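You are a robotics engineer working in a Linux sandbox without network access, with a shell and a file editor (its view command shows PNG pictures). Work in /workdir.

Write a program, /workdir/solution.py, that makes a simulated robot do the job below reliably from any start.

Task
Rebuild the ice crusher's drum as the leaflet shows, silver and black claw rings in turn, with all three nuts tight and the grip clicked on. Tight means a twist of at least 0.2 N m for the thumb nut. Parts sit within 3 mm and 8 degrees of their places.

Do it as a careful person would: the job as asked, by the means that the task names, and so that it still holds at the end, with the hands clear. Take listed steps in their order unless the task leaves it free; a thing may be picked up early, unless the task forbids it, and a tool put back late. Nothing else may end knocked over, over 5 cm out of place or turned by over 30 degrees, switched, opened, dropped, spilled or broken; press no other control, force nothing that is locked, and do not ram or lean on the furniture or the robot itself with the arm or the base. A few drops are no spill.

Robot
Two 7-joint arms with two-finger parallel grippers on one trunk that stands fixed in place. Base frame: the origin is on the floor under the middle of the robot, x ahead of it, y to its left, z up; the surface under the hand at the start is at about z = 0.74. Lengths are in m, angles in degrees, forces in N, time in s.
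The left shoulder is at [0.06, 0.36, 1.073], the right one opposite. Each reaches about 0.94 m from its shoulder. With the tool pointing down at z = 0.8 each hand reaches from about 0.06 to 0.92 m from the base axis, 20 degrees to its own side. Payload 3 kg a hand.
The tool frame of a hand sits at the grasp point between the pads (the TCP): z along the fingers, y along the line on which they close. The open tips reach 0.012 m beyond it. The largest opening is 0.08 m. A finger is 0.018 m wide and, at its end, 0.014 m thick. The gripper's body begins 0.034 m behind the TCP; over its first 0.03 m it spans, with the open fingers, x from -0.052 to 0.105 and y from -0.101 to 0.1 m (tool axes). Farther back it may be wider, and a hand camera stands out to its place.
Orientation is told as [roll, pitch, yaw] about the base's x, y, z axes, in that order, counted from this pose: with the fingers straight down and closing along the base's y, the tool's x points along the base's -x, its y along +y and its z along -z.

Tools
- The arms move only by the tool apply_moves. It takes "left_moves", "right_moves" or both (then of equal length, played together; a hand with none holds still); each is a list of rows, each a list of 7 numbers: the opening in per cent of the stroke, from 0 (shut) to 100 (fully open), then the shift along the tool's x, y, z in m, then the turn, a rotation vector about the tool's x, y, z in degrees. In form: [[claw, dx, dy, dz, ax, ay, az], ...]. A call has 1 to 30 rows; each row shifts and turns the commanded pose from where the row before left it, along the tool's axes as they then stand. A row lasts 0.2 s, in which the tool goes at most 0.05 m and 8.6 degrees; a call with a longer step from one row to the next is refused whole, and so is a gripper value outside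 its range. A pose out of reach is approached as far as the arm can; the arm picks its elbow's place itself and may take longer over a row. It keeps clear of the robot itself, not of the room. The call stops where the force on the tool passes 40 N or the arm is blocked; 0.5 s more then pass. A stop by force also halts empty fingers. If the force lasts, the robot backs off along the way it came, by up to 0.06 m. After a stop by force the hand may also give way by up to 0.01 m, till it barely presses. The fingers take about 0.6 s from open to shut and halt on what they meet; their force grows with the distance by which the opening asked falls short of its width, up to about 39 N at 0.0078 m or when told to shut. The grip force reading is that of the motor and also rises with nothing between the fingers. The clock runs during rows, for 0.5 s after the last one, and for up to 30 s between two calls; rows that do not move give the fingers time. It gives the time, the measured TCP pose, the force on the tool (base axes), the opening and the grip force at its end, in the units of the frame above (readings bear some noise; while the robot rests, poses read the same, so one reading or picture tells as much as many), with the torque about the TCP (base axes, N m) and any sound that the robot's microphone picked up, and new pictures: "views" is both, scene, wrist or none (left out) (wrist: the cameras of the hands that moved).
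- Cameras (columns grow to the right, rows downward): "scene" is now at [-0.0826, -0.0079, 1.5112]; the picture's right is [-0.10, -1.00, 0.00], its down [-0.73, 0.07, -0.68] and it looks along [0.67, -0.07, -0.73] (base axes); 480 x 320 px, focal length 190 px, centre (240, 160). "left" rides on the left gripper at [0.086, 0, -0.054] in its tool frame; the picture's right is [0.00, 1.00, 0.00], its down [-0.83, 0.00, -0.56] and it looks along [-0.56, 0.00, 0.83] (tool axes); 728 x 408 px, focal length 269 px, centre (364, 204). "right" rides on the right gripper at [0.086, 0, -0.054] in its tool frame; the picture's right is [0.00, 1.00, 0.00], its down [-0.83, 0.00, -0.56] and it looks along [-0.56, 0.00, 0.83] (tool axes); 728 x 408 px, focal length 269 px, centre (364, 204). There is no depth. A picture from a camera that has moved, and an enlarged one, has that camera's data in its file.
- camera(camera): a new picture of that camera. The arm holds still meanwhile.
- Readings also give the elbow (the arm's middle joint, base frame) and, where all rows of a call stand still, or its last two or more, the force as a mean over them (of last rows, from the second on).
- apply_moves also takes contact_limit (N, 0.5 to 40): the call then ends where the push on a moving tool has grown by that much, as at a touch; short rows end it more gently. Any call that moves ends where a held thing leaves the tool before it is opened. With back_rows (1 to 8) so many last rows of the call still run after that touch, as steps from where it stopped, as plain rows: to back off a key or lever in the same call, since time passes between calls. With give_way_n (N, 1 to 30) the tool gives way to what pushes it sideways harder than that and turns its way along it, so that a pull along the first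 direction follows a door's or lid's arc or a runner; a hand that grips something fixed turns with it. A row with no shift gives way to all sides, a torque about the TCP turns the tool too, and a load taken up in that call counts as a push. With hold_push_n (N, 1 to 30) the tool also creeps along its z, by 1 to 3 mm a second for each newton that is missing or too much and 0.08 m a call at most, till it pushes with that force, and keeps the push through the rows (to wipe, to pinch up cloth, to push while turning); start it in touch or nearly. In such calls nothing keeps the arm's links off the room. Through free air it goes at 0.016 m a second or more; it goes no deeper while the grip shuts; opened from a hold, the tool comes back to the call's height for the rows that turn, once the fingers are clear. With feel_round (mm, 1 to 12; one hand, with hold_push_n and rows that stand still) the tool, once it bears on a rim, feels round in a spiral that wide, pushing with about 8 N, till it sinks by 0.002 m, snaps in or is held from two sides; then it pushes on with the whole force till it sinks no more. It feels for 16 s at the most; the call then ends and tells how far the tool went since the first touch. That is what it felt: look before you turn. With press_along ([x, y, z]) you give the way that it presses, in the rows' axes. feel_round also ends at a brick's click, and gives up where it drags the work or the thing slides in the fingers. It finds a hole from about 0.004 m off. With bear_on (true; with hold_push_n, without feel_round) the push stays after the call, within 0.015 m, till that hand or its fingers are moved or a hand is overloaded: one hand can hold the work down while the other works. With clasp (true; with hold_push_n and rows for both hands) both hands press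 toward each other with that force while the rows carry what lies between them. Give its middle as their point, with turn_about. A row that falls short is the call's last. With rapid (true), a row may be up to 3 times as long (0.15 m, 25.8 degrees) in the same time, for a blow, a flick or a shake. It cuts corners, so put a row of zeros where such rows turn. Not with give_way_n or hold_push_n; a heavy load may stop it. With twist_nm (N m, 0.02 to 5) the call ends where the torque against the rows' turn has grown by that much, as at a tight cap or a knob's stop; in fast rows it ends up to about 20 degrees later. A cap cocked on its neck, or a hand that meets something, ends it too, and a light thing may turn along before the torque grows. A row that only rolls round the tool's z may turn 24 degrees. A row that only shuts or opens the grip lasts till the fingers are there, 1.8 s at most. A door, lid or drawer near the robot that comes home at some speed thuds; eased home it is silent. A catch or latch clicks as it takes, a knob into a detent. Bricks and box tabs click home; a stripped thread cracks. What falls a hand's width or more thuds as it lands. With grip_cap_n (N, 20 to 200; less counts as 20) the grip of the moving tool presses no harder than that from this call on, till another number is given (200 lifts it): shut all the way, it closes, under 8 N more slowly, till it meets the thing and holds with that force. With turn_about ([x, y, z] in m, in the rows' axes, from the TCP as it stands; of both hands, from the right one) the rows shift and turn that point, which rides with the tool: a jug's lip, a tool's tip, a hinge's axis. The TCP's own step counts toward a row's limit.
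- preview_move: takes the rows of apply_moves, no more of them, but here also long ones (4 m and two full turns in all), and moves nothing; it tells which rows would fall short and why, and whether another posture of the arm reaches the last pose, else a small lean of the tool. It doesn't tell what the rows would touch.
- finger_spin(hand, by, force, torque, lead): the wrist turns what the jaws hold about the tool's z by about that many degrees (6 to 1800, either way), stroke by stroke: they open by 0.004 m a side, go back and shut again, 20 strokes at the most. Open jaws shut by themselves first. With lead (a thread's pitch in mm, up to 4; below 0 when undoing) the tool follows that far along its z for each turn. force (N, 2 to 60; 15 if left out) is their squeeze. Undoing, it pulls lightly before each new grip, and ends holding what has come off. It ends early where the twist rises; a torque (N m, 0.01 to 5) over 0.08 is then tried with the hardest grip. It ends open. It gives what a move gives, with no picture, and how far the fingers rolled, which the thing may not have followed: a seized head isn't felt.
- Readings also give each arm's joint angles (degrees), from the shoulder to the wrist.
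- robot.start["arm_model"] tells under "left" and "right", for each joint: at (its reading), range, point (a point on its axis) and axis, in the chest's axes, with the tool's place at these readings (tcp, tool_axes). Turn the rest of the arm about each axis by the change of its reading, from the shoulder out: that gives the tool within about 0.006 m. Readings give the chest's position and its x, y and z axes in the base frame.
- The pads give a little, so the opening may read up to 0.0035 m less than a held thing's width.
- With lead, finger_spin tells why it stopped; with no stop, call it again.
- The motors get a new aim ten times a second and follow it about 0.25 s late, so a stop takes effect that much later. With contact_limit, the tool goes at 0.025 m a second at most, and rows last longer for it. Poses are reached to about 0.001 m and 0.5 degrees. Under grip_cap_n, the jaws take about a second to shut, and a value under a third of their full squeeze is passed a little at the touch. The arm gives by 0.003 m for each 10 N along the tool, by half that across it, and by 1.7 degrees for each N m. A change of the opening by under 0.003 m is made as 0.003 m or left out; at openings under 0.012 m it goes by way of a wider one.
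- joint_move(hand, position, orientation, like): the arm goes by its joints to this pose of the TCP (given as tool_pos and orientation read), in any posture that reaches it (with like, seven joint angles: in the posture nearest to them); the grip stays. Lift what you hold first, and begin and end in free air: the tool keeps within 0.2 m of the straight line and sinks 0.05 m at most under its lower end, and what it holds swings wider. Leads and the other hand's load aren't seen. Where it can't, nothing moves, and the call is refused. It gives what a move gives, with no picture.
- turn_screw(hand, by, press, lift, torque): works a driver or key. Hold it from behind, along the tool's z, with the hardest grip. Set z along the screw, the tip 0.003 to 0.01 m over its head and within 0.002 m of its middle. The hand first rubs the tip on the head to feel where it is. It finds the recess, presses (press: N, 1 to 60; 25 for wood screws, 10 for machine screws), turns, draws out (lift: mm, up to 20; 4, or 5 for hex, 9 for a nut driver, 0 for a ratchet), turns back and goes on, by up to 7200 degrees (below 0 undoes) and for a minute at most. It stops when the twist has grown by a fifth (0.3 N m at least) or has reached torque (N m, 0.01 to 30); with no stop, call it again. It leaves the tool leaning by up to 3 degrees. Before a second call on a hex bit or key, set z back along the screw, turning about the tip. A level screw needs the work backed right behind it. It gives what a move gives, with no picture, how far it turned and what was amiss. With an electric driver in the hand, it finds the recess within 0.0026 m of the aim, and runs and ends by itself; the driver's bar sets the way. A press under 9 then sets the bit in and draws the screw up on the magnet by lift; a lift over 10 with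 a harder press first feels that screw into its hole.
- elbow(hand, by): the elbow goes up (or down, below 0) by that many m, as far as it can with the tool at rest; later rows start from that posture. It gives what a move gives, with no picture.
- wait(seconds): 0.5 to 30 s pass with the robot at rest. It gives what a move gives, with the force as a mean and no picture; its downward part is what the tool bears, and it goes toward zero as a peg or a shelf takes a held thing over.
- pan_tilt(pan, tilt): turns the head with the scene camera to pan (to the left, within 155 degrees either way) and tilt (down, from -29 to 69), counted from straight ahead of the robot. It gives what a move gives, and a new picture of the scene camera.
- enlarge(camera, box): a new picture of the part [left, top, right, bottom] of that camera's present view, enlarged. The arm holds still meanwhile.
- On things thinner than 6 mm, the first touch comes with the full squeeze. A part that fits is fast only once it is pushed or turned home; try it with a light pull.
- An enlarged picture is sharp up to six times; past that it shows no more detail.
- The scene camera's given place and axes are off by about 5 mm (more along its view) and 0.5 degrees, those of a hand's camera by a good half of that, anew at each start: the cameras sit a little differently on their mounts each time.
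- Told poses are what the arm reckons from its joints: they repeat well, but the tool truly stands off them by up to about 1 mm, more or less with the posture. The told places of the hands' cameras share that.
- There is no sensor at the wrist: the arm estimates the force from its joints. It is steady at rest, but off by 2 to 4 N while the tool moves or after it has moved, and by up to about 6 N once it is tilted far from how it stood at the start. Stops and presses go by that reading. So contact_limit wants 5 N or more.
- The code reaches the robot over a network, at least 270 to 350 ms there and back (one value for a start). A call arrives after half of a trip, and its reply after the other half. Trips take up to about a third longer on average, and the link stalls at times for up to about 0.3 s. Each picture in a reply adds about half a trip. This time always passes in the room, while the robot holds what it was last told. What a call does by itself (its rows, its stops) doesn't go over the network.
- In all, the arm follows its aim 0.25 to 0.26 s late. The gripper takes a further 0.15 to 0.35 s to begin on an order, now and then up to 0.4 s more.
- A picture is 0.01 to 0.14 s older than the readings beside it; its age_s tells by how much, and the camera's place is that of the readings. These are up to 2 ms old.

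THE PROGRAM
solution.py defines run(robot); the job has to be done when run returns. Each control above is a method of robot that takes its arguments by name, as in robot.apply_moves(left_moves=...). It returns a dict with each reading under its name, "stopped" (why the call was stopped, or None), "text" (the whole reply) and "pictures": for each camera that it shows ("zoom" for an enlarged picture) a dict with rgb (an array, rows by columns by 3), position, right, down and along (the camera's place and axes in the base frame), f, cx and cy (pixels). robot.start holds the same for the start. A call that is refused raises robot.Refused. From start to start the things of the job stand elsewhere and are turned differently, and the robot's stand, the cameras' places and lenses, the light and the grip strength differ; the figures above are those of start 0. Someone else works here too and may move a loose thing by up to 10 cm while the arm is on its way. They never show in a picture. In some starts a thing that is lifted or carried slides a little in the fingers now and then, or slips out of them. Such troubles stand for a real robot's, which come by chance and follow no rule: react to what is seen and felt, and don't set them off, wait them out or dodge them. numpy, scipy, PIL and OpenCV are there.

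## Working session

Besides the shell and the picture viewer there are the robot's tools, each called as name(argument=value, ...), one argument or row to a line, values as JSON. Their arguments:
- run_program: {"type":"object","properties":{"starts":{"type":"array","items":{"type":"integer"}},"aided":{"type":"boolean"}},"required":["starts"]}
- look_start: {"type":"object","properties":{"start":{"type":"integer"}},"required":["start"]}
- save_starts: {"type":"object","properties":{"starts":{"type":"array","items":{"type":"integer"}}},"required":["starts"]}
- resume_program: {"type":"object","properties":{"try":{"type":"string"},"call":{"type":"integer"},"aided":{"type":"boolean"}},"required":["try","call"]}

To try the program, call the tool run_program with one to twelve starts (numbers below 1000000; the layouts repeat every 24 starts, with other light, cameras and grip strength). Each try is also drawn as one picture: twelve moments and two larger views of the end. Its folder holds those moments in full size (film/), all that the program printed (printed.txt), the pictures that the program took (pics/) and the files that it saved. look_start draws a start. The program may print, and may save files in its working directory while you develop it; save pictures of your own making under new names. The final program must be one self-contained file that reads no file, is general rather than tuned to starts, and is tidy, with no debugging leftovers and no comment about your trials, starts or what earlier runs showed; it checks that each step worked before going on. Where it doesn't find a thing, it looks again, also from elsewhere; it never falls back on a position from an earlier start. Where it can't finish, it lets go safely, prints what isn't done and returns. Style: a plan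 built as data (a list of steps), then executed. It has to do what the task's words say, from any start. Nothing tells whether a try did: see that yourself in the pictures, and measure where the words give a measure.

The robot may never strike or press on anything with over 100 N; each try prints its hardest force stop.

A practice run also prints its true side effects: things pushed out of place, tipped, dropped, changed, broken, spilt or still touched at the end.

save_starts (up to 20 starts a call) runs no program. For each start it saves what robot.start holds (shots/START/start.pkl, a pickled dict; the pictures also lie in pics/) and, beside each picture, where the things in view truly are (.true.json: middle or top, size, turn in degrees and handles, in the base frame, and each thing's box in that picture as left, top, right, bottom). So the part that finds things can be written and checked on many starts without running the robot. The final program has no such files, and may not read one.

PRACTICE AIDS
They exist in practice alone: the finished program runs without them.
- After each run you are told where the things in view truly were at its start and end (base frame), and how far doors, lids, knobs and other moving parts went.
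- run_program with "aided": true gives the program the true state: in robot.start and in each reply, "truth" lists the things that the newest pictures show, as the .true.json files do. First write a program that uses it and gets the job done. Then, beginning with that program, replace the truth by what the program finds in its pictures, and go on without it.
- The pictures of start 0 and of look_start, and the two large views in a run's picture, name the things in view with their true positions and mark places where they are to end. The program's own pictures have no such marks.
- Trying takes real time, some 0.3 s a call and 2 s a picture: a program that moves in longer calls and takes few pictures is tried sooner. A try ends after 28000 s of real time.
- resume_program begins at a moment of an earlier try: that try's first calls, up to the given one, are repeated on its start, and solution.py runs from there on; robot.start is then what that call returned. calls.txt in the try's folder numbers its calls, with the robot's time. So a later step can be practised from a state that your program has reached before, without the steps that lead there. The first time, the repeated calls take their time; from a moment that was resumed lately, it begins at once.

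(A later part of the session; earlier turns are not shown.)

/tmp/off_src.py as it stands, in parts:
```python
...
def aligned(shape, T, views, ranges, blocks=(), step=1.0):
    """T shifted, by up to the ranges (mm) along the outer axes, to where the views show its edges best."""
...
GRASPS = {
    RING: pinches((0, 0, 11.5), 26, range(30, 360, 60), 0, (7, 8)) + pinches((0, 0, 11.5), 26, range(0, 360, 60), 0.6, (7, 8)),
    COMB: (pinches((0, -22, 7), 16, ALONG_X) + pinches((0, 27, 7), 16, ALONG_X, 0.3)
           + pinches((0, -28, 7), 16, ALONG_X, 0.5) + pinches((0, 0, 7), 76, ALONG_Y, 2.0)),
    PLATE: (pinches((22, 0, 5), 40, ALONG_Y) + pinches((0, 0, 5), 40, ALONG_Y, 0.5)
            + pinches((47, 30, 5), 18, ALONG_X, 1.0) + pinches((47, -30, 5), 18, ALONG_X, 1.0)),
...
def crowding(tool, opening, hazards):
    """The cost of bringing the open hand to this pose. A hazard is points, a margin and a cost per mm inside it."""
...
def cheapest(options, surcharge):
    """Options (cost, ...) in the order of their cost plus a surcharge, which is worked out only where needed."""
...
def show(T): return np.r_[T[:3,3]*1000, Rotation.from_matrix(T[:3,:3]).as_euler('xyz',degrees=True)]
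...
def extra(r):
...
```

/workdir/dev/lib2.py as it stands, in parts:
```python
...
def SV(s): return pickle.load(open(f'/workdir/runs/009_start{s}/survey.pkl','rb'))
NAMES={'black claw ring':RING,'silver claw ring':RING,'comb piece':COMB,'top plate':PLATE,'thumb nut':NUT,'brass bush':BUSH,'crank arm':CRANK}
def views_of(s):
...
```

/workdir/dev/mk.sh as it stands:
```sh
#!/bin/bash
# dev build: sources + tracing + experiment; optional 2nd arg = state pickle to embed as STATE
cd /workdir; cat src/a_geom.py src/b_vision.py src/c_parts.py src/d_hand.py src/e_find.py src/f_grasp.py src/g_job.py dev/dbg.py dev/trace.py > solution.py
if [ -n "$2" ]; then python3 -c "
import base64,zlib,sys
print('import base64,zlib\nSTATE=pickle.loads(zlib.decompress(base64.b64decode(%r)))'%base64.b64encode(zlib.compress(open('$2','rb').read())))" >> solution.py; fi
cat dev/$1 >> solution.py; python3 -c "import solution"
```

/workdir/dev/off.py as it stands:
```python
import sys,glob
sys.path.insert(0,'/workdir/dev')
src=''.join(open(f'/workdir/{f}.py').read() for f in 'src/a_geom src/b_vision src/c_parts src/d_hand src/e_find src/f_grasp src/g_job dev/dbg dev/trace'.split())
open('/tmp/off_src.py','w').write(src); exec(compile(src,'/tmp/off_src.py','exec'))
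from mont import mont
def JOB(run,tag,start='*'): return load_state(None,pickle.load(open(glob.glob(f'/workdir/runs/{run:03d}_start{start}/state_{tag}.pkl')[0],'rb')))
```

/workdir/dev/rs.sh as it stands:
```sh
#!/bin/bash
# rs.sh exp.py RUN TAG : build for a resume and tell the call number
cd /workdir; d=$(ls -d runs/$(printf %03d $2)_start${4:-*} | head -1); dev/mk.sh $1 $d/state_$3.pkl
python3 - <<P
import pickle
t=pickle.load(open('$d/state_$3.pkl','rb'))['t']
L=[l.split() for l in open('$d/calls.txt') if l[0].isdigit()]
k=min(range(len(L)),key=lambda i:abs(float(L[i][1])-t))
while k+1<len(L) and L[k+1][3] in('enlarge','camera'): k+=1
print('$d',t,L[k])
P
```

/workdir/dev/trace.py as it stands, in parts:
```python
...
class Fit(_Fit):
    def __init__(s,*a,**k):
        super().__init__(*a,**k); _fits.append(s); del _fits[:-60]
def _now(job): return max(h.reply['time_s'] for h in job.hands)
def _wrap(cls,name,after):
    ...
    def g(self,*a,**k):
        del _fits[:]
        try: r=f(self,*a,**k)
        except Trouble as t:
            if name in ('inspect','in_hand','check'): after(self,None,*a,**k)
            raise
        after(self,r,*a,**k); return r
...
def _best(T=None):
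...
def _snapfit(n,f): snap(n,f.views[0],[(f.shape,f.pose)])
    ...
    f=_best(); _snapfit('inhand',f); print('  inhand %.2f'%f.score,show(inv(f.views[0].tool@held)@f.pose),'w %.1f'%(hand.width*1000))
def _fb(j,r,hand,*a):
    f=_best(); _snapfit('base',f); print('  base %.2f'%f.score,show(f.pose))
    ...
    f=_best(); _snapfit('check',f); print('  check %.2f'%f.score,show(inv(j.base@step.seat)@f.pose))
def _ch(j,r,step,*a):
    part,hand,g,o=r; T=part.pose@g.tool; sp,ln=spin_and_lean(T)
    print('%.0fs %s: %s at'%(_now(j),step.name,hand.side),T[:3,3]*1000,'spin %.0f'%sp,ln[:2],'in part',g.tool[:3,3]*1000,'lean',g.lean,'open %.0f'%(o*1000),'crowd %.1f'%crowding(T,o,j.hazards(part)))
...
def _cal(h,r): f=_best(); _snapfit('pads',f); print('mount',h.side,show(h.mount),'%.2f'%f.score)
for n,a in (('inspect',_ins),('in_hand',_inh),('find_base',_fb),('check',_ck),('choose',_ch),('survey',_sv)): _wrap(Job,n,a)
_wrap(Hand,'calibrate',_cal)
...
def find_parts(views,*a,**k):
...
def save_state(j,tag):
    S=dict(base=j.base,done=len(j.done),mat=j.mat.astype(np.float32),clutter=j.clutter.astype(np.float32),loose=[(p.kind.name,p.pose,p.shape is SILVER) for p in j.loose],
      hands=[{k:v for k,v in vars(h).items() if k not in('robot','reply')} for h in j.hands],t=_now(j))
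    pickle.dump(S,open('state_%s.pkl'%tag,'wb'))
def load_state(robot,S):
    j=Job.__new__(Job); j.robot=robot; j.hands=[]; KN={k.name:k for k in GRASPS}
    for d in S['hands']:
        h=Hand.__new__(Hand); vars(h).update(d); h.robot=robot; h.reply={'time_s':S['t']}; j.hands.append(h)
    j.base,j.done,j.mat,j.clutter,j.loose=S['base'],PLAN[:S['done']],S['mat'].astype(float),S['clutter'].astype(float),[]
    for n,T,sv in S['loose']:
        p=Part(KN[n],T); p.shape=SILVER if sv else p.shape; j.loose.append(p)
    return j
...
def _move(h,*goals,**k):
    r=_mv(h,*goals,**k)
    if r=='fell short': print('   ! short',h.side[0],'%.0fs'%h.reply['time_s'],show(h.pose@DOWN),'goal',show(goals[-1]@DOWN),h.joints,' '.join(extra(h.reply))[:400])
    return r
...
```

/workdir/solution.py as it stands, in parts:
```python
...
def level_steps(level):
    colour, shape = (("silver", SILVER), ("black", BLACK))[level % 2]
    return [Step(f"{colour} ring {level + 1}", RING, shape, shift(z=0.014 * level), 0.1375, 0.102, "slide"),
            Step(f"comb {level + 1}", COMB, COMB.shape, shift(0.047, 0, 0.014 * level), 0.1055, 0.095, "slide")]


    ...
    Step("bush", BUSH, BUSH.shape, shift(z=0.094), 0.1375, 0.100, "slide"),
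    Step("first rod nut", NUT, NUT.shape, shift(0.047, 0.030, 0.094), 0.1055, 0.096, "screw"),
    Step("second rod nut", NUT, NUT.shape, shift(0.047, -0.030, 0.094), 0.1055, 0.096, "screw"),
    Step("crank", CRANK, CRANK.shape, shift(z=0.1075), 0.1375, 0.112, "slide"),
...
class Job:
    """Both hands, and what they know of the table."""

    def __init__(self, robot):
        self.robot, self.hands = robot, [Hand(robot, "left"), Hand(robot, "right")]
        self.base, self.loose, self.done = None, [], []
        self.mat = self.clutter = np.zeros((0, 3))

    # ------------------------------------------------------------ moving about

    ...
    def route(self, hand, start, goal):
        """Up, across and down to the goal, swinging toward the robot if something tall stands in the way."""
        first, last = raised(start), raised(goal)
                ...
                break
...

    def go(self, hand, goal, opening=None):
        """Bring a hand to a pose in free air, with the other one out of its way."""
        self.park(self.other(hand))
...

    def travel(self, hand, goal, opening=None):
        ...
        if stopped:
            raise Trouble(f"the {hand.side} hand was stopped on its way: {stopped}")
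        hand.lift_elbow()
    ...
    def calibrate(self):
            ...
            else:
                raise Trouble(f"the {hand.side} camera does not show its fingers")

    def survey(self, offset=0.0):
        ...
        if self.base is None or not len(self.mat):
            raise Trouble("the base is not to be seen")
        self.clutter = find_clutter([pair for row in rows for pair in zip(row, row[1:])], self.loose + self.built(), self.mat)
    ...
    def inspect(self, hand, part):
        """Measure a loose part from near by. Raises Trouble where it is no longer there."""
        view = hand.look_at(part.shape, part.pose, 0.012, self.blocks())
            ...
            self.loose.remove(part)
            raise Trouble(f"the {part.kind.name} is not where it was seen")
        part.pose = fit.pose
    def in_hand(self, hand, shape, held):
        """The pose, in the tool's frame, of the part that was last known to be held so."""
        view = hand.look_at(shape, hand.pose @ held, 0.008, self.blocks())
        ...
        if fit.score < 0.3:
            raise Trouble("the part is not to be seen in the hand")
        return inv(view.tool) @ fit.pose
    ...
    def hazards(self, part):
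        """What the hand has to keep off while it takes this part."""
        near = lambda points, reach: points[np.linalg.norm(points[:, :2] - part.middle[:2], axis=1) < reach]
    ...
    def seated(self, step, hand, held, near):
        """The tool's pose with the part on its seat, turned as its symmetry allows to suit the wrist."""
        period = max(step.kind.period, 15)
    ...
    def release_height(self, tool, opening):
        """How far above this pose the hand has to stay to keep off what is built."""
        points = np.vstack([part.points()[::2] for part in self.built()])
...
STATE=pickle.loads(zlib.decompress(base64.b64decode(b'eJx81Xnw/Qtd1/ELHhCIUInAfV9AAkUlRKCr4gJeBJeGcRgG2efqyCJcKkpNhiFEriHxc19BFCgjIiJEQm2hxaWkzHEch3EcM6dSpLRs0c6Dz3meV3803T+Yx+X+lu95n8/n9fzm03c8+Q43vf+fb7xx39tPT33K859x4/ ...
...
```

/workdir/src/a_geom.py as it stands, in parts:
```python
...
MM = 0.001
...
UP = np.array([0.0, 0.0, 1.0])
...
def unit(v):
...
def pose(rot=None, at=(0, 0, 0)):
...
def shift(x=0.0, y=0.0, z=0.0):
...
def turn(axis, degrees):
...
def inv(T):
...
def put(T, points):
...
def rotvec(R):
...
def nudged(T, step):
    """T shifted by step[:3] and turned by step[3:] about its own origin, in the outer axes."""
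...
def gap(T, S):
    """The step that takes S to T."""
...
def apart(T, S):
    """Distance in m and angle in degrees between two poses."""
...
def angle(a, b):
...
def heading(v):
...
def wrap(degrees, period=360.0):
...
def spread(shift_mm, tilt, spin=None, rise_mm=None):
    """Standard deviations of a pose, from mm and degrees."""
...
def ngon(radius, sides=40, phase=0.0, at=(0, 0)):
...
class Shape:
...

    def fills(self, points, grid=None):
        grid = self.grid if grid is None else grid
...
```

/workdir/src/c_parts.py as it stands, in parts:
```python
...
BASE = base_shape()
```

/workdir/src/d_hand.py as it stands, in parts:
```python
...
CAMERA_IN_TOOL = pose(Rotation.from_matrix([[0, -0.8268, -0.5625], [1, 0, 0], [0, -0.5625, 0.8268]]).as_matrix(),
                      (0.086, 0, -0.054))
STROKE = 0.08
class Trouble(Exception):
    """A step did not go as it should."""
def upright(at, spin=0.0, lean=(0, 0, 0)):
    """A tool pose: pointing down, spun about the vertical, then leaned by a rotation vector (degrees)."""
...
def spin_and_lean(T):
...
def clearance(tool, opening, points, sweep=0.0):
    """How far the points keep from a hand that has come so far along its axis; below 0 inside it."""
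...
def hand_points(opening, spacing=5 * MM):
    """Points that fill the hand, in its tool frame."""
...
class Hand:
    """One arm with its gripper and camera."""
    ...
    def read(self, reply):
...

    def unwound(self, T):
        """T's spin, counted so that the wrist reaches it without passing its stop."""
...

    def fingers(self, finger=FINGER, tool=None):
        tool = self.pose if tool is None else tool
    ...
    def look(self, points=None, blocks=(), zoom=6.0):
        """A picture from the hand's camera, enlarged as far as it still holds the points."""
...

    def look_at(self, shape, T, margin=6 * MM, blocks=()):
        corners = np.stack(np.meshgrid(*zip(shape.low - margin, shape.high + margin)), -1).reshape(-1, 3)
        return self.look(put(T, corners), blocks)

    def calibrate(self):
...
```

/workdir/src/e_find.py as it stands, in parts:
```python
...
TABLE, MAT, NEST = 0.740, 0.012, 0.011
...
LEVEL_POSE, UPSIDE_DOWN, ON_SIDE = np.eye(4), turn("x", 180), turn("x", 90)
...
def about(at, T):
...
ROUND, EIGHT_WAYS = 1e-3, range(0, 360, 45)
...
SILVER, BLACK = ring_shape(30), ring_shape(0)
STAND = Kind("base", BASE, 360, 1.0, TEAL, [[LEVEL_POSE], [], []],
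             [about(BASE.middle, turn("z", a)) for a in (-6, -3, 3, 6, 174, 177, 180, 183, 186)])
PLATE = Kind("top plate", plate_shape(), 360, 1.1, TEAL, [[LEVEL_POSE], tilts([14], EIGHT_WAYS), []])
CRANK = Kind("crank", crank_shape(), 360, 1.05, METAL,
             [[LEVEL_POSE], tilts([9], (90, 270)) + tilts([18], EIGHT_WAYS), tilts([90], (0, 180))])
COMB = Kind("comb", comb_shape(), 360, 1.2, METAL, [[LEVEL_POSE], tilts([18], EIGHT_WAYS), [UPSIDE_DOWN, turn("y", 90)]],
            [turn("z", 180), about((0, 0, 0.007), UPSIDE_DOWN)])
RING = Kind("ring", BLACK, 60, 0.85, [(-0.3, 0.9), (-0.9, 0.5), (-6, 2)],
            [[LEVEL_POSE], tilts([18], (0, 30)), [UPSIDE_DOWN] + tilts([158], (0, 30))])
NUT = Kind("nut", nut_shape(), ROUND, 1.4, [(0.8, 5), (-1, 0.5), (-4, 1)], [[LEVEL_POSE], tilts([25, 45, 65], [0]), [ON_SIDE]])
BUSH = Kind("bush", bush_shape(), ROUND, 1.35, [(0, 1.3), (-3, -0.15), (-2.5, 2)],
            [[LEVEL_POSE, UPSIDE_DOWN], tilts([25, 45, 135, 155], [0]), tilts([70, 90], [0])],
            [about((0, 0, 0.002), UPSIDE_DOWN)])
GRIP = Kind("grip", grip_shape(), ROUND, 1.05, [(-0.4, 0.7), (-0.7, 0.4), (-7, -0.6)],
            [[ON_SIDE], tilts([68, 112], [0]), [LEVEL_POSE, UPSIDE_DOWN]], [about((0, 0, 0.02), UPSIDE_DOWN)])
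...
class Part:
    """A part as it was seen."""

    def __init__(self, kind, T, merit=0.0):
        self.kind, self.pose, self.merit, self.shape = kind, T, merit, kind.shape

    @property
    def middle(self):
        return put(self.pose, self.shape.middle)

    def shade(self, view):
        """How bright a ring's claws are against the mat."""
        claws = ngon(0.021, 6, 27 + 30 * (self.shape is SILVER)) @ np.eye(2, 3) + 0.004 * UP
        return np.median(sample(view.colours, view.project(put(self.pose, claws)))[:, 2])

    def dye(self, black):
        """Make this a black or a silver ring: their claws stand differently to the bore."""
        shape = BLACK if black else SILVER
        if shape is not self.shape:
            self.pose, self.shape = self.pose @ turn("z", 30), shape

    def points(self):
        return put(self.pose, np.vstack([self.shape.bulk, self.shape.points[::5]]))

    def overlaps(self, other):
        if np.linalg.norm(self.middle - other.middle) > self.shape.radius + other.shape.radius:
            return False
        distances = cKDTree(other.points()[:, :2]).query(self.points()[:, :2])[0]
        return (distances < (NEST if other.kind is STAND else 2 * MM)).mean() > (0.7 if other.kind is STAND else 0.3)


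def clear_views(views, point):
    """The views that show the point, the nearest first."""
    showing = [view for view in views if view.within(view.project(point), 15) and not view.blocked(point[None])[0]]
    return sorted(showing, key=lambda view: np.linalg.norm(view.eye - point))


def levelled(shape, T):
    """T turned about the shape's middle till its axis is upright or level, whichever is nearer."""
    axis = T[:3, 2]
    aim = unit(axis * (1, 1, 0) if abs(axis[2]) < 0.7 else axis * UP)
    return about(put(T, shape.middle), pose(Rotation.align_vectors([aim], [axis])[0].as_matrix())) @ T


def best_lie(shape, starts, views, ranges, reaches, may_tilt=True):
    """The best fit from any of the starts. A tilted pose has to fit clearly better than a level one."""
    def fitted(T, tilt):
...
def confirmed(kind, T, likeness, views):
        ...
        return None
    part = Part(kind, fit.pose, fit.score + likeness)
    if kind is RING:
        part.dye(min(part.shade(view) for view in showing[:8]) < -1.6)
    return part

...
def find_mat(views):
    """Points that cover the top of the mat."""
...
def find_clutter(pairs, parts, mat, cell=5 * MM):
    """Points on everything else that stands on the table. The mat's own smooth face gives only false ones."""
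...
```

```bash
cd /workdir && python3 - <<'E'
p='src/d_hand.py'; s=open(p).read()
a=s.index('    def unwound(self, T):'); b=s.index('    def fingers(self, finger')
s=s[:a]+'''    @property
    def holding(self):
        return self.opening == 0 and self.width > 4 * MM

    def unwound(self, T, bias=0.0):
        """T's spin, counted so that the wrist reaches it without passing its stop."""
        middle = heading(T[:3, 3] - self.shoulder) - 45 * self.sign + bias
        return middle + wrap(spin_and_lean(T)[0] - middle)

    def strain(self, T):
        """How near the wrist's stop this pose is: 0 in mid range, 1 at the stop."""
        return abs(self.unwound(T) - heading(T[:3, 3] - self.shoulder) + 45 * self.sign) / 164

    def effort(self, T):
        """How hard this pose is on the arm: near the wrist's stop, or pointing back or upward."""
        outward, level = unit((T[:3, 3] - self.shoulder) * (1, 1, 0)), T[:3, 2] * (1, 1, 0)
        return self.strain(T) ** 2 + (np.linalg.norm(level) - level @ outward) / 2 + 2 * max(0.0, T[2, 2])

    def path(self, goals, step, turn_step):
        """Poses from the present aim through the goals, with lean and spin changing evenly."""
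        poses, spin = [self.aim], self.unwound(self.aim, self.sign * (self.joints[6] + 45) / 2)
        for goal in goals:
            distance, degrees = apart(poses[-1], goal)
            first = np.r_[poses[-1][:3, 3], spin, spin_and_lean(poses[-1])[1]]
            spin = self.unwound(goal) if degrees > 30 else spin + wrap(spin_and_lean(goal)[0] - spin)
            change = np.r_[goal[:3, 3], spin, spin_and_lean(goal)[1]] - first
            swing = abs(change[3]) + np.linalg.norm(change[4:])
            for t in np.linspace(0, 1, int(np.ceil(max(distance / step, swing / turn_step) - 1e-6)) + 1)[1:]:
                now = first + t * change
                poses.append(upright(now[:3], now[3], now[4:]))
        return poses

    def rows(self, goals, step, turn_step):
        poses = self.path(goals, step, turn_step)
        changes = [inv(a) @ b for a, b in zip(poses, poses[1:])] or [np.eye(4)]
        return np.array([[100 * self.opening / STROKE, *T[:3, 3], *np.degrees(rotvec(T))] for T in changes]).tolist()

    def still(self, count):
        return [[100 * self.opening / STROKE] + [0.0] * 6] * count

    def reaches(self, *goals):
        """Whether the arm can follow this path from where it stands."""
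        try:
            reply = self.robot.preview_move(**{self.side + "_moves": self.rows(goals, 0.3, 45)[:30]})
        except self.robot.Refused:
            return False
        return "every row is in reach" in reply["text"]

    def send(self, rows, **options):
        for first in range(0, len(rows), 30):
            reply = self.read(self.robot.apply_moves(**{self.side + "_moves": rows[first:first + 30]}, **options))
            if reply["stopped"]:
                break
        return reply["stopped"]

    def move(self, *goals, opening=None, step=0.04, settle=0, **options):
        """Go through the goals; returns why the move was stopped, or None."""
        if opening is not None:
            self.opening = float(np.clip(opening, 0, STROKE))
        for leg in [goals] if options else [goals, goals[-1:]]:
            stopped = self.send(self.rows(leg, step, 8.0) + self.still(settle), **options)
            distance, degrees = apart(self.pose, goals[-1])
            if not stopped and distance < 2.5 * MM and degrees < 2:
                self.aim = nudged(goals[-1], 0.25 * gap(self.pose, goals[-1]))
                return None
            self.aim = self.pose.copy()
            if stopped:
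                return stopped
        return "it fell short"

    def push(self, newtons, **options):
        """Press straight down with this force for a moment."""
        self.send(self.still(8), hold_push_n=newtons, press_along=(-UP @ self.pose[:3, :3]).tolist(), **options)
        self.aim = self.pose.copy()

    def spin(self, degrees, pitch, torque):
        """Turn the nut between the fingers along its thread, stroke by stroke; returns why that ended early, or None."""
        reply = self.read(self.robot.finger_spin(hand=self.side, by=degrees, force=35, torque=torque,
                                                 lead=float(np.copysign(pitch / MM, degrees))))
        self.aim = self.pose.copy()
        self.opening = 0.0 if reply[self.side + "_finger_force"] > 10 else min(self.width, STROKE)
        return reply["stopped"]

    def lift_elbow(self):
        """Turning the wrist swings the elbow aside bit by bit, till the shoulder would meet its stop."""
        if abs(self.joints[2]) > 25 and angle(self.pose[:3, 2], -UP) < 50:
            self.read(self.robot.elbow(hand=self.side, by=0.25))

    def jaws(self, opening):
        self.opening = float(np.clip(opening, 0, STROKE))
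        self.send(self.still(1))
        return self.width

'''+s[b:]
s=s.replace('''    def look_at(self, shape, T, margin=6 * MM, blocks=()):
        corners = np.stack(np.meshgrid(*zip(shape.low - margin, shape.high + margin)), -1).reshape(-1, 3)
        return self.look(put(T, corners), blocks)
''','''    def look_at(self, shape, T, margin, blocks=()):
        return self.look(put(T, shape.corners(margin)), blocks)
''')
open(p,'w').write(s)
p='src/a_geom.py'; s=open(p).read()
s=s.replace('''    def fills(self, points, grid=None):''','''    def corners(self, margin):
        return np.stack(np.meshgrid(*zip(self.low - margin, self.high + margin)), -1).reshape(-1, 3)

    def fills(self, points, grid=None):''')
open(p,'w').write(s)
p='src/e_find.py'; s=open(p).read()
s=s.replace('''    def __init__(self, kind, T, merit=0.0):
        self.kind, self.pose, self.merit, self.shape = kind, T, merit, kind.shape
''','''    def __init__(self, kind, T, shape=None, merit=0.0):
        self.kind, self.pose, self.shape, self.merit, self.darkest = kind, T, shape or kind.shape, merit, 0.0
''')
s=s.replace('''    part = Part(kind, fit.pose, fit.score + likeness)
    if kind is RING:
        part.dye(min(part.shade(view) for view in showing[:8]) < -1.6)
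''','''    part = Part(kind, fit.pose, merit=fit.score + likeness)
    if kind is RING:
        part.darkest = min(part.shade(view) for view in showing[:8])
''')
open(p,'w').write(s)
E
cat > src/g_job.py <<'E'


# ---------------------------------------------------------------- the plan

class Step(NamedTuple):
    name: str
    kind: Kind
    shape: Shape
    seat: np.ndarray    # where the part ends, in the base's frame
    tip: float          # the top of the post that it goes on
    threaded: float     # the height from which the post guides it home
    finish: str         # slide, press or screw

    @property
    def most_lean(self):
        return 0 if self.finish == "screw" else 30


SHAFT, RODS, PIN = 0.1375, 0.1055, 0.137
CRANK_SEAT = shift(z=0.1075)


def level_steps(level):
    colour, shape = (("silver", SILVER), ("black", BLACK))[level % 2]
    return [Step(f"{colour} ring {level + 1}", RING, shape, shift(z=0.014 * level), SHAFT, 0.102, "slide"),
            Step(f"comb {level + 1}", COMB, COMB.shape, shift(0.047, 0, 0.014 * level), RODS, 0.095, "slide")]


PLAN = [
    *(step for level in range(6) for step in level_steps(level)),
    Step("top plate", PLATE, PLATE.shape, shift(z=0.084), SHAFT, 0.097, "slide"),
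    Step("bush", BUSH, BUSH.shape, shift(z=0.094), SHAFT, 0.101, "press"),
    Step("first rod nut", NUT, NUT.shape, shift(0.047, 0.030, 0.094), RODS, RODS - 0.0035, "screw"),
    Step("second rod nut", NUT, NUT.shape, shift(0.047, -0.030, 0.094), RODS, RODS - 0.0035, "screw"),
    Step("crank", CRANK, CRANK.shape, CRANK_SEAT, SHAFT, 0.112, "slide"),
    Step("thumb nut", NUT, NUT.shape, shift(z=0.1255), SHAFT, SHAFT - 0.0035, "screw"),
    Step("grip", GRIP, GRIP.shape, shift(-0.080, 0, 0.1165), PIN, 0.128, "press"),
]
PITCH, TIGHT = 1.25 * MM, 0.45
TRAVEL, STAND_OFF, HOVER, LONGEST_SLIDE = 0.955, 0.06, SHAFT + 0.035, 0.088
MEETING_PLACE = (0.50, 0.0, 1.06)
TRIES = 6


# ---------------------------------------------------------------- moving about and looking

def raised(T, *others):
    """T lifted till the hand, turned as in any of these poses, passes over the posts."""
    tilt = np.radians(min(90, max(angle(S[:3, 2], -UP) for S in (T, *others))))
    height = TRAVEL + max(0.0, 0.105 * np.sin(tilt) - 0.036 * np.cos(tilt) - 0.012)
    return shift(z=max(0.0, height - T[2, 3])) @ T


class Bench:
    """Both hands, and what they know of the table."""

    def __init__(self, robot):
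        self.hands = [Hand(robot, "left"), Hand(robot, "right")]
        self.base, self.loose, self.done, self.surveys = None, [], [], 0
        self.mat = self.clutter = np.zeros((0, 3))

    def other(self, hand):
        return self.hands[hand is self.hands[0]]

    def route(self, hand, goal):
        """Up, across and down to the goal, swinging toward the robot if something tall stands in the way."""
        first, last = raised(hand.aim, goal), raised(goal, hand.aim)
        tall = self.clutter[self.clutter[:, 2] > TRAVEL - 0.05]
        routes = [[first, shift(-pull) @ first, shift(-pull) @ last, last] for pull in (0.0, 0.06, 0.12)]
        room = lambda route: min(0.02, *(clearance(T, STROKE, tall) for T in hand.path(route, 0.04, 15)))
        return [*max(routes, key=room), goal]

    def travel(self, hand, goal, opening=None):
        distance, degrees = apart(hand.aim, goal)
        path = [goal] if distance < 0.02 and degrees < 10 else self.route(hand, goal)
        stopped = hand.move(*path, opening=opening, settle=1)
        if stopped:
            raise Trouble(f"the {hand.side} hand was stopped on its way: {stopped}")
        hand.lift_elbow()

    def park(self, hand):
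        rest = upright((0.40, 0.42 * hand.sign, 1.03))
        if apart(hand.aim, rest)[0] > 0.02:
            self.travel(hand, rest)

    def go(self, hand, goal, opening=None):
        """Bring a hand to a pose in free air, with the other one out of its way."""
        self.park(self.other(hand))
        self.travel(hand, goal, opening)

    def calibrate(self):
        for hand in self.hands:
            for x, lean in ((0.45, 20), (0.35, 30), (0.50, 10)):
                self.go(hand, upright((x, 0.22 * hand.sign, 1.0), lean=(0, lean, 0)))
                if hand.calibrate():
                    break
            else:
                raise Trouble(f"the {hand.side} camera does not show its fingers")

    def built(self):
        return [Part(STAND, self.base)] + [Part(step.kind, self.base @ step.seat, step.shape) for step in self.done]

    def blocks(self, but=None):
        return [(part.shape, part.pose) for part in self.built() if part.kind is not but]

    def survey(self):
        """Look the table over, each time from other places; find the base, the loose parts, the mat and the clutter."""
        back, aside = ((0.0, 0.0), (0.03, -0.05), (0.06, 0.06))[self.surveys % 3]
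        self.surveys += 1
        rows = []
        for hand in self.hands:
            for x, lean, order in ((0.44, 20, -1), (0.64, 15, 1)):
                rows.append([])
                for y in (0.10, 0.17, 0.24, 0.31)[::order]:
                    tool = upright((0, 0, 0), lean=(0, lean, 0))
                    eye = np.array([x - back, (y + aside) * hand.sign, 1.08])
                    self.go(hand, shift(*(eye - (tool @ CAMERA_IN_TOOL)[:3, 3])) @ tool, STROKE)
                    rows[-1].append(hand.look())
        views, to_do = [view for row in rows for view in row], PLAN[len(self.done):]
        wanted = {} if self.done else {STAND: 1}
        for kind in (PLATE, CRANK, COMB, RING, NUT, GRIP, BUSH):
            wanted[kind] = sum(step.kind is kind for step in to_do)
        found = find_parts(views, wanted, self.built() if self.done else [])
        rings = sorted((part for part in found if part.kind is RING), key=lambda ring: ring.darkest)
        for rank, ring in enumerate(rings):
            ring.dye(rank < sum(step.shape is BLACK for step in to_do) if len(rings) == wanted[RING] else ring.darkest < -1.6)
        self.loose = [part for part in found if part.kind is not STAND]
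        self.base = next((part.pose for part in found if part.kind is STAND), self.base)
        self.mat = find_mat(views)
        if self.base is None or not len(self.mat):
            raise Trouble("the base is not to be seen")
        self.clutter = find_clutter([pair for row in rows for pair in zip(row, row[1:])], self.loose + self.built(), self.mat)

    def inspect(self, hand, part):
        """Measure a loose part from near by."""
        view = hand.look_at(part.shape, part.pose, 0.012, self.blocks())
        fit = best_lie(part.shape, [part.pose @ twin for twin in part.kind.twins], [view], (9, 9, 0), (2.5, 1.5, 0.7, 0.4))
        if fit.score < 0.4:
            raise Trouble(f"the {part.kind.name} is not where it was seen")
        part.pose = fit.pose

    def in_hand(self, hand, shape, held, blocks=()):
        """The pose, in the tool's frame, of the part that was last known to be held so."""
        view = hand.look_at(shape, hand.pose @ held, 0.008, blocks)
        fit = Fit(shape, view.tool @ held, [view], spread(2, 4))
        if fit.score < 0.6:
            starts = [view.tool @ turn("y", a) @ held @ turn("z", b) for a in (0, -10, 10, -20, 20) for b in (0, -10, 10)]
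            fits = [Fit(shape, aligned(shape, T, [view], (6, 6, 6)), [view], spread(3, 6), most=200) for T in starts]
            fit = max(fit, *fits, key=lambda f: f.score)
        if fit.score < 0.3:
            raise Trouble("the part is not to be seen in the hand")
        return inv(view.tool) @ fit.pose

    def find_seat(self, step, hand, blocks=()):
        """Measure the step's post as this hand sees it from where it is; returns the pose of the seat on it."""
        low = 0.014 * sum(done.kind is RING for done in self.done) - 0.014
        around = put(self.base, [(x, y, z) for x in (-0.03, 0.07) for y in (-0.045, 0.045) for z in (low, 0.14)])
        view = hand.look(around, [*self.blocks(but=STAND), *blocks])
        fit = Fit(BASE, aligned(BASE, self.base, [view], (4, 4, 0), step=0.5), [view], spread(2, 0.25, 0.7, 1.0), (1.5, 0.7, 0.4))
        if fit.score > 0.35:
            self.base = levelled(BASE, fit.pose)
        if step.kind is not GRIP:
            return (fit.pose if fit.score > 0.35 else self.base) @ step.seat
        view = hand.look_at(CRANK.shape, self.base @ CRANK_SEAT, 0.008, [*self.blocks(but=CRANK), *blocks])
        fit = max((Fit(CRANK.shape, self.base @ CRANK_SEAT @ turn("z", a), [view], spread(1, 1, 3), (2, 1, 0.5))
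                   for a in range(-6, 7, 2)), key=lambda f: f.score)
        if fit.score < 0.35:
            raise Trouble("the crank's pin is not to be seen")
        return fit.pose @ inv(CRANK_SEAT) @ step.seat

    def on_post(self, step, hand, seat, least):
        """Where the step's part is seen on its post, with at least this score; None if it isn't there."""
        shape, doubt = step.shape, spread(0.5, 1, 3, 2)
        for span in (0.004, step.tip - step.seat[2, 3] + 0.004):
            corners = put(seat, shape.corners(0.008))
            view = hand.look(np.vstack([corners, corners + span * UP]), self.blocks())
            fit = max((Fit(shape, shift(z=rise) @ seat, [view], doubt, (2, 1, 0.5), most=250) for rise in np.arange(0, span, 0.003)),
                      key=lambda f: f.score)
            if fit.score > 0.55:
                break
        return fit.pose if fit.score > least else None


# ---------------------------------------------------------------- taking hold

class Handler(Bench):
    """Picks parts up, passes them from hand to hand and sets them down."""

    def hazards(self, part):
        """What the hand has to keep off while it takes this part."""
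        near = lambda points, reach: points[np.linalg.norm(points[:, :2] - part.middle[:2], axis=1) < reach]
        table = np.stack(np.meshgrid(*[np.arange(-0.16, 0.16, 0.006)] * 2, [0]), -1).reshape(-1, 3) + (*part.middle[:2], TABLE)
        ground = np.vstack([table, near(self.mat, 0.06), near(self.mat[::11], 0.16)])
        foot = part.points()[:, 2].min()
        ground[:, 2] += np.clip(wrap(foot - TABLE, MAT), -2 * MM, 2 * MM)
        others = np.vstack([p.points()[::3] for p in self.loose + self.built() if p is not part])
        nest = put(self.base, [(x, y, -0.004) for x in np.arange(-0.066, 0.082, 0.004) for y in np.arange(-0.06, 0.061, 0.004)])
        clutter = near(self.clutter, 0.2)
        low = clutter[:, 2] < TABLE + 0.04
        return [(ground, 1.5 * MM, 3.0), (part.points(), 1.5 * MM, 1.0), (near(np.vstack([others, nest]), 0.2), 4 * MM, 0.6),
                (clutter[low], 5 * MM, 0.3), (clutter[~low], 0.016, 0.25), (clutter[~low], 6 * MM, 0.8)]

    def seated(self, step, hand, held, near):
        """The tool's pose with the part on its seat, turned as its symmetry allows to suit the wrist."""
        tools = [self.base @ step.seat @ turn("z", a) @ inv(held) for a in np.arange(0, 360, max(step.kind.period, 15))]
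        return min(tools, key=lambda T: hand.effort(T) + abs(hand.unwound(T) - hand.unwound(near)) / 1000)

    def release_height(self, tool, opening):
        """How far above this pose the hand has to stay to keep off what is built."""
        points = np.vstack([part.points()[::2] for part in self.built()])
        points, low, high = points[points[:, 2] > tool[2, 3] - 0.06], -0.2 * MM, 0.16
        while high - low > 0.2 * MM:
            rise = (low + high) / 2
            free = clearance(shift(z=rise) @ tool, opening, points[points[:, 2] > tool[2, 3] + rise - 0.06], 0.1) > 1.2 * MM
            low, high = (low, rise) if free else (rise, high)
        return max(high, 0.0)

    def way_home(self, step, hand, grasp, near):
        """The tool's poses over the post and at its lowest; none if this grasp can't bring the part far enough."""
        seat, height = self.seated(step, hand, inv(grasp.tool), near), step.seat[2, 3]
        rise = self.release_height(seat, grasp.width + 0.006)
        if rise > (0.5 * MM if step.finish == "screw" else step.threaded - height):
            return []
        return [shift(z=HOVER - height) @ seat, shift(z=rise) @ seat]

    def partner(self, step, taker, held, width):
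        """A grasp with which the taker gets a part that the other hand holds so, and can bring it home; or None."""
        giver = put(inv(held), hand_points(width + 0.008))
        hazards = [(giver, 2.5 * MM, 4.0), (giver, 0.012, 0.1), (Part(step.kind, LEVEL_POSE, step.shape).points(), 1.5 * MM, 1.0)]
        options = [(grasp.cost + grasp.lean / 30, grasp) for grasp in GRASPS[step.kind] if grasp.lean <= step.most_lean]
        for cost, grasp in cheapest(options, lambda grasp: crowding(grasp.tool, grasp.width + 0.010, hazards)):
            if cost > 6:
                return None
            if self.way_home(step, taker, grasp, taker.aim):
                return grasp

    @staticmethod
    def offered(step, held):
        """A nut goes on either way up, so the side that faces away from the hand counts as its top."""
        return held @ about(NUT.shape.middle, UPSIDE_DOWN) if step.kind is NUT and held[2, 2] < 0 else held

    def choose(self, step, parts):
        """The part, hand, grasp and opening that serve best; the grasp may be one that needs the other hand afterwards."""
        options, hazards, costs = [], {part: self.hazards(part) for part in parts}, {}
        for part in parts:
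            for grasp in GRASPS[step.kind]:
                tool = part.pose @ grasp.tool
                tilt = angle(tool[:3, 2], -UP)
                if tilt < 48:
                    cost = grasp.cost + tilt / 25 + (4 if grasp.lean > step.most_lean else grasp.lean / 30)
                    options += [(cost + extra + 4 * max(0, -hand.sign * tool[1, 3]) + hand.strain(tool) ** 4, part, hand, grasp,
                                 min(STROKE, grasp.width + play))
                                for hand in self.hands if hand.strain(tool) < 0.95 for play, extra in ((0.012, 0), (0.007, 0.4))]

        def once(key, work, *arguments):
            if key not in costs:
                costs[key] = work(*arguments)
            return costs[key]

        def surcharge(part, hand, grasp, opening):
            tool = part.pose @ grasp.tool
            cost = once((part, id(grasp), opening), crowding, tool, opening, hazards[part])
            if grasp.lean > step.most_lean or cost > 30:
                return cost
            seat = self.seated(step, hand, inv(grasp.tool), tool)
            if step.seat[2, 3] + LONGEST_SLIDE < step.threaded:
                cost += once(id(grasp), self.release_height, seat, grasp.width + 0.006) > LONGEST_SLIDE
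            return cost + 2 * hand.strain(seat) ** 6

        previews = 0
        for cost, part, hand, grasp, opening in cheapest(options, surcharge):
            if cost > 30 or previews > 80:
                break
            tool, home = part.pose @ grasp.tool, []
            if grasp.lean <= step.most_lean:
                home = self.way_home(step, hand, grasp, tool)
            if home or grasp.lean > step.most_lean and once(
                    (hand, id(grasp)), self.partner, step, self.other(hand), self.offered(step, inv(grasp.tool)), grasp.width):
                self.park(self.other(hand))
                previews += 1
                if hand.reaches(raised(tool @ shift(z=-STAND_OFF)), tool, raised(tool), *home):
                    return part, hand, grasp, opening
        raise Trouble(f"there is no way to take the {step.kind.name}")

    def grip(self, hand, tool, grasp, opening):
        """Bring the open fingers round a part and shut them; backs off again where that fails."""
        hand.move(tool @ shift(z=-0.04), opening=opening, settle=1)
        for _ in range(2):
            if hand.move(tool, contact_limit=8, step=0.01, settle=1) is None:
                break
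        if apart(hand.pose, tool)[0] > 3 * MM or abs(hand.jaws(0) - grasp.width) > 4.5 * MM:
            hand.jaws(opening)
            hand.move(tool @ shift(z=-STAND_OFF), step=0.02)
            raise Trouble("the fingers did not get hold of the part")

    def pick(self, step, parts):
        """Take one of the parts. Returns the hand, and the part's pose in its tool frame once it is held fit to go on."""
        if not parts:
            raise Trouble(f"no {step.kind.name} for it is to be seen")
        for _ in range(3):
            part, hand, grasp, opening = self.choose(step, parts)
            planned = part.pose @ grasp.tool
            self.go(hand, planned @ shift(z=-STAND_OFF), max(opening, 0.045))
            self.inspect(hand, part)
            tool, parts = part.pose @ grasp.tool, [part]
            if apart(tool, planned)[0] < 0.008 and apart(tool, planned)[1] < 7:
                break
        self.grip(hand, tool, grasp, opening)
        held = inv(hand.pose) @ part.pose
        back = 0.03 if part in self.loose else 0.0
        self.loose = [other for other in self.loose if other is not part]
        hand.move(shift(z=0.01) @ tool, shift(z=0.02) @ tool @ shift(z=-back), step=0.02)
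        if not hand.holding:
            raise Trouble(f"the {step.kind.name} has left the fingers")
        return (hand, held) if grasp.lean <= step.most_lean else self.hand_over(step, hand, held)

    def hand_over(self, step, giver, held):
        """Pass the part to the other hand, which takes it the right way up. Returns that hand and its hold."""
        taker = self.other(giver)
        self.travel(giver, raised(giver.aim))
        held = self.offered(step, self.in_hand(giver, step.shape, held, self.blocks()))
        grasp = self.partner(step, taker, held, giver.width)
        if grasp is None:
            raise Trouble("the other hand cannot get at the part")
        across = Rotation.align_vectors([(0, giver.sign, 0)], [grasp.tool[:3, 2] - held[2, :3]])[0].as_matrix()
        places = [shift(*MEETING_PLACE) @ turn("y", a) @ pose(across) @ shift(*-grasp.tool[:3, 3]) for a in range(0, 360, 15)]
        for place in sorted(places, key=lambda T: giver.effort(T @ inv(held)) ** 2 + taker.effort(T @ grasp.tool) ** 2)[:8]:
            ready = place @ grasp.tool @ shift(z=-STAND_OFF)
            aside = shift(y=0.1 * taker.sign) @ ready
            if giver.reaches(raised(giver.aim, place @ inv(held)), place @ inv(held)):
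                self.travel(giver, place @ inv(held))
                if taker.reaches(aside, ready, place @ grasp.tool):
                    break
        else:
            raise Trouble("the hands cannot meet")
        self.travel(taker, aside, max(grasp.width + 0.010, 0.045))
        held = self.in_hand(giver, step.shape, held)
        taker.move(giver.pose @ held @ grasp.tool @ shift(z=-STAND_OFF), settle=1)
        told = giver.pose @ held
        seen = taker.pose @ self.in_hand(taker, step.shape, inv(taker.pose) @ told, giver.fingers())
        part = nudged(told, 0.5 * gap(seen, told) * (1, 1, 1, 0, 0, 0)) if apart(seen, told)[0] < 4 * MM else told
        self.grip(taker, part @ grasp.tool, grasp, grasp.width + 0.010)
        giver.jaws(giver.width + 0.008)
        giver.move(giver.aim @ shift(z=-0.08), step=0.02)
        giver.move(shift(y=0.06 * giver.sign) @ giver.aim)
        return taker, inv(taker.pose) @ part

    def set_down(self, hand):
        """Put what the hand holds on a free place of the mat."""
        things = np.vstack([part.points() for part in self.loose + self.built()] + [self.clutter])
        spots, on_mat = self.mat[::7, :2], cKDTree(self.mat[:, :2])
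        off_edge = np.max([on_mat.query(spots + side)[0] for side in ngon(0.05, 8)], axis=0)
        room = np.minimum(cKDTree(things[:, :2]).query(spots)[0], 0.12) - 3 * off_edge
        x, y = spots[(room - 0.05 * np.linalg.norm(spots - (0.55, 0.15 * hand.sign), axis=1)).argmax()]
        self.go(hand, upright((x, y, TABLE + MAT + 0.11)))
        hand.move(upright((x, y, TABLE + MAT + 0.012)), contact_limit=7, step=0.005)
        hand.jaws(hand.width + 0.02)

    def let_go(self):
        """Get both hands empty and out of the way."""
        for hand in sorted(self.hands, key=lambda h: h.holding):
            if not hand.holding:
                hand.move(hand.aim @ shift(z=-0.05), step=0.02)
            for _ in range(3):
                try:
                    if hand.holding:
                        self.set_down(hand)
                    self.park(hand)
                    break
                except Trouble:
                    hand.move(raised(hand.aim))
                    hand.lift_elbow()


# ---------------------------------------------------------------- putting in place

class Job(Handler):
    """Carries out the steps of the plan."""

    def put_on(self, step, hand, held):
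        """Thread the held part on its post and lower it as far as the hand can go. Returns its seat and its pose."""
        bottom = step.seat[2, 3] + step.shape.low[2]
        for _ in range(3):
            tool = self.seated(step, hand, held, hand.pose)
            self.go(hand, shift(z=HOVER - bottom) @ tool)
            spun = tool @ held
            held = self.in_hand(hand, step.shape, held, self.blocks())
            seat = self.find_seat(step, hand, [(step.shape, hand.pose @ held)])
            spin = heading((inv(seat) @ (spun if step.kind.period == ROUND else tool @ held))[:3, 0])
            tool = seat @ turn("z", spin - wrap(spin, step.kind.period)) @ inv(held)
            lowest = shift(z=self.release_height(tool, hand.width + 0.006) + 0.5 * MM) @ tool
            height = lambda: step.seat[2, 3] + (inv(seat) @ hand.pose @ held)[2, 3]
            hand.move(shift(z=step.tip - bottom + 0.005) @ tool, step=0.02, contact_limit=12, settle=1)
            for feel in ({}, {"feel_round": 2}, {"feel_round": 3}, None):
                goal = shift(*(hand.pose[:2, 3] - lowest[:2, 3]) * (feel != {})) @ lowest
                hand.move(goal, step=0.005, contact_limit=8, settle=1)
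                if not hand.holding:
                    raise Trouble(f"the {step.kind.name} has left the fingers")
                if height() < step.threaded + 1 * MM:
                    return seat, hand.pose @ held
                if feel is not None:
                    hand.push(10, **feel)
        raise Trouble("it does not go on its post")

    def withdraw(self, step, hand):
        """Let go of the part on its post and lift the hand clear."""
        if hand.holding:
            hand.jaws(hand.width + 0.006)
        hand.move(shift(z=max(0.0, self.base[2, 3] + max(HOVER, step.seat[2, 3] + 0.06) + 0.02 - hand.aim[2, 3])) @ hand.aim, settle=1)

    def slide(self, step, hand, seat, part):
        self.withdraw(step, hand)

    def press(self, step, hand, seat, part):
        """Push the part home with the finger ends, harder each time, till it clicks or the hardest push is spent."""
        self.withdraw(step, hand)
        top = put(seat, step.shape.high * UP) + 0.012 * UP
        tool = upright(top, spin_and_lean(hand.aim)[0])
        self.travel(hand, shift(z=max(0.06, hand.aim[2, 3] - top[2])) @ tool,
                    0.016 if step.tip > step.seat[2, 3] + step.shape.high[2] else 0.0)
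        hand.move(shift(z=part[2, 3] - seat[2, 3] + 0.004) @ tool, step=0.02, contact_limit=10, settle=1)
        for newtons in (15, 28, 40):
            hand.move(shift(z=-0.035) @ tool, step=0.003, contact_limit=newtons)
            if "click" in hand.reply["text"]:
                break
        self.withdraw(step, hand)

    def screw(self, step, hand, seat, part):
        """Run the nut down and tighten it. One that binds on the way is turned back."""
        if not hand.holding:
            tool = upright(put(seat, (0, 0, 0.0145 + part[2, 3] - seat[2, 3])), spin_and_lean(hand.aim)[0])
            self.travel(hand, shift(z=STAND_OFF) @ tool, 0.04)
            self.grip(hand, tool, GRASPS[NUT][0], 0.04)
        lowest, stopped = hand.pose[2, 3] - part[2, 3] + seat[2, 3], None
        for _ in range(7):
            stopped = stopped or hand.spin(1800, PITCH, TIGHT)
        tight = stopped and "twist" in stopped
        if tight and hand.pose[2, 3] > lowest + 3 * MM:
            hand.spin(-720, PITCH, 2 * TIGHT)
            tight = False
        if not tight:
            raise Trouble("it has not come tight")
        self.withdraw(step, hand)

    def attempt(self, step, afresh):
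        """One try at a step; afresh, it first looks at the post and, if need be, at the whole table."""
        part, stuck = None, []
        if afresh and self.base is not None:
            place = put(self.base @ step.seat, (0, 0, 0))
            hand = self.hands[int(place[1] < 0)]
            self.go(hand, upright((*place[:2], self.base[2, 3] + 0.22)), 0.05)
            seat = self.find_seat(step, hand)
            part = self.on_post(step, hand, seat, 0.5)
        if part is None and (afresh or not self.surveys):
            self.survey()
        if part is not None and step.finish == "slide" and part[2, 3] > seat[2, 3] + 2.5 * MM:
            part, stuck = None, [Part(step.kind, part, step.shape)]
        if part is None:
            hand, held = self.pick(step, stuck or [loose for loose in self.loose if loose.shape is step.shape])
            seat, part = self.put_on(step, hand, held)
        getattr(self, step.finish)(step, hand, seat, part)
        part = self.on_post(step, hand, seat, 0.35)
        if part is None or part[2, 3] > seat[2, 3] + 2.5 * MM:
            raise Trouble("it is not on its seat")

    def do(self, step):
        for number in range(TRIES):
            try:
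                self.attempt(step, afresh=number > 0)
                self.done.append(step)
                return
            except Trouble as trouble:
                print(f"{step.name}: {trouble}")
                self.let_go()
        raise Trouble(f"the {step.name} could not be put in place")
E
cat > src/h_run.py <<'E'


def run(robot):
    job = Job(robot)
    try:
        job.calibrate()
        for step in PLAN:
            job.do(step)
        print("The drum is rebuilt.")
    except (Trouble, robot.Refused) as trouble:
        print(f"Stopped: {trouble}. Not done: {', '.join(step.name for step in PLAN[len(job.done):])}.")
    job.let_go()
E
python3 - <<'E'
p='/workdir/dev/trace.py'; s=open(p).read()
s=s.replace("if name in ('inspect','in_hand','check')","if name in ('inspect','in_hand')")
a=s.index('def _fb('); b=s.index('def _ch(')
s=s[:a]+'''def _fb(j,r,step,hand,*a):
    for sh in (BASE,CRANK.shape):
        c=[f for f in _fits if f.shape is sh]
        if c: f=max(c,key=lambda f:f.score); _snapfit('base',f); print('  base %.2f'%f.score,show(f.pose))
def _ck(j,r,step,hand,seat,*a):
    f=_best(r); _snapfit('check',f); print('  check %.2f'%f.score,show(inv(seat)@f.pose))
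def _po(j,r,step,hand,*a): print('  on post at %.1f'%((step.seat[2,3]+(inv(r[0])@r[1])[2,3])*1000))
def _pa(j,r,step,*a):
    if r: print('  partner',show(r.tool),r.lean)
'''+s[b:]
s=s.replace("('find_base',_fb),('check',_ck)","('find_seat',_fb),('on_post',_ck),('put_on',_po),('partner',_pa)")
s=s.replace("_wrap(Job,n,a)","_wrap(next(c for c in Job.__mro__ if n in vars(c)),n,a)")
s=s.replace("if r=='fell short'","if r=='it fell short'")
s=s.replace("j.robot=robot; j.hands=[]","j.hands=[]; j.surveys=S.get('surveys',1)")
s=s.replace("S=dict(base=j.base,","S=dict(surveys=j.surveys,base=j.base,")
s=s.replace("del _fits[:-60]","del _fits[:-120]")
s+='''_push=Hand.push
def _pu(h,n,**k):
    z=h.pose[:3,3]*1000; _push(h,n,**k); print('   push',n,k,z,'->',h.pose[:3,3]*1000,h.force,' '.join(extra(h.reply))[:200])
Hand.push=_pu
_spin=Hand.spin
def _sp(h,*a):
    r=_spin(h,*a); print('   spin %.0fs'%h.reply['time_s'],h.pose[:3,3]*1000,h.reply[h.side+'_torque'],' '.join(extra(h.reply))[:200]); return r
Hand.spin=_sp
_do=Job.do
def _d(j,step): _do(j,step); save_state(j,'%02d'%len(j.done))
Job.do=_d
import warnings; warnings.simplefilter('ignore')
'''
open(p,'w').write(s)
E
cat > dev/e3.py <<'E'
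def run(robot):
    job=load_state(robot,STATE)
    try:
        for step in PLAN[len(job.done):]: job.do(step)
    except Trouble as t: print('STOPPED',t)
    job.let_go()
E
cp src/h_run.py dev/full.py; dev/rs.sh e3.py 14 13
```

```text
runs/014_start4 490.4 ['253', '490.7', 's', 'enlarge']
```

```bash
cd /workdir && python3 - <<'E'
p='src/g_job.py'; s=open(p).read()
s=s.replace("            spun = tool @ held\n","")
s=s.replace("spin = heading((inv(seat) @ (spun if step.kind.period == ROUND else tool @ held))[:3, 0])","spin = heading((inv(seat) @ tool @ held)[:3, 0])")
open(p,'w').write(s)
E
cat > dev/t21.py <<'E'
from off import *
import time
j=JOB(14,'13'); j.done=PLAN[:18]
L,R=j.hands
for kind,step,lies in ((GRIP,PLAN[18],[90,105,120,135,-90,-120]),(BUSH,PLAN[13],[180,90]),(NUT,PLAN[14],[30,45,90,120]),(RING,PLAN[0],[180]),(COMB,PLAN[1],[180,90]),(PLATE,PLAN[12],[180]),(CRANK,PLAN[16],[180,90])):
    j.done=PLAN[:PLAN.index(step) if 0 else [s.name for s in PLAN].index(step.name)]
    for lean in lies:
        seen=set()
        for g in GRASPS[kind]:
            l=np.degrees(np.arctan2(g.tool[2,0],-g.tool[2,2]))
            key=(round(g.cost,3))
            if abs(wrap(l+lean))<1 and key not in seen and len(seen)<9:
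                seen.add(key); t=time.time(); print(kind.name,lean,'cam up' if g.tool[2,0]>0 else 'cam dn',g.tool[:3,3]*1000,end=''); r=j.partner(step,R,j.offered(step,inv(g.tool)),g.width); 
                if not r: print('  none')
                if time.time()-t>3: print('    slow %.1f'%(time.time()-t))
E
cd dev && time python3 t21.py
```

```text
Still running in the background as job /tmp/bash_jobs.1000/ed2941f68bfd (pid 3281).
```

```bash
cd /workdir; cat /tmp/bash_jobs.1000/ed2941f68bfd/rc; cat /tmp/bash_jobs.1000/ed2941f68bfd/stdout | head -120; cat /tmp/bash_jobs.1000/ed2941f68bfd/stderr; ps aux | grep t21 | head
```

```text
agent     3410  0.0  0.0   4320  2700 ?        S    12:12   0:00 grep t21cat: /tmp/bash_jobs.1000/ed2941f68bfd/rc: No such file or directory
```

```bash
cd /workdir; kill -- -$(cat /tmp/bash_jobs.1000/ed2941f68bfd/pid); cat > dev/t22.py <<'E'
from off import *
import time
j=JOB(14,'13'); j.done=PLAN[:18]
L,R=j.hands
P=hand_points(0.03); print(len(P))
t=time.time(); clearance(turn('x',180)@shift(z=-0.012),0.03,P,0.06); print('clear',time.time()-t)
g=GRASPS[GRIP][33]
t=time.time(); s=j.seated(PLAN[18],R,inv(g.tool),R.aim); print('seated',time.time()-t)
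t=time.time(); j.release_height(s,0.03); print('rel',time.time()-t)
print([len(p.points()) for p in j.built()])
E
cd dev && timeout 100 python3 t22.py
```

```text
29426
clear 0.013298511505126953
seated 0.0043413639068603516
rel 0.06808042526245117
[37412, 1532, 2159, 1489, 2159, 1532, 2159, 1489, 2159, 1532, 2159, 1489, 2159, 4133, 1178, 922, 922, 2668, 922]
```

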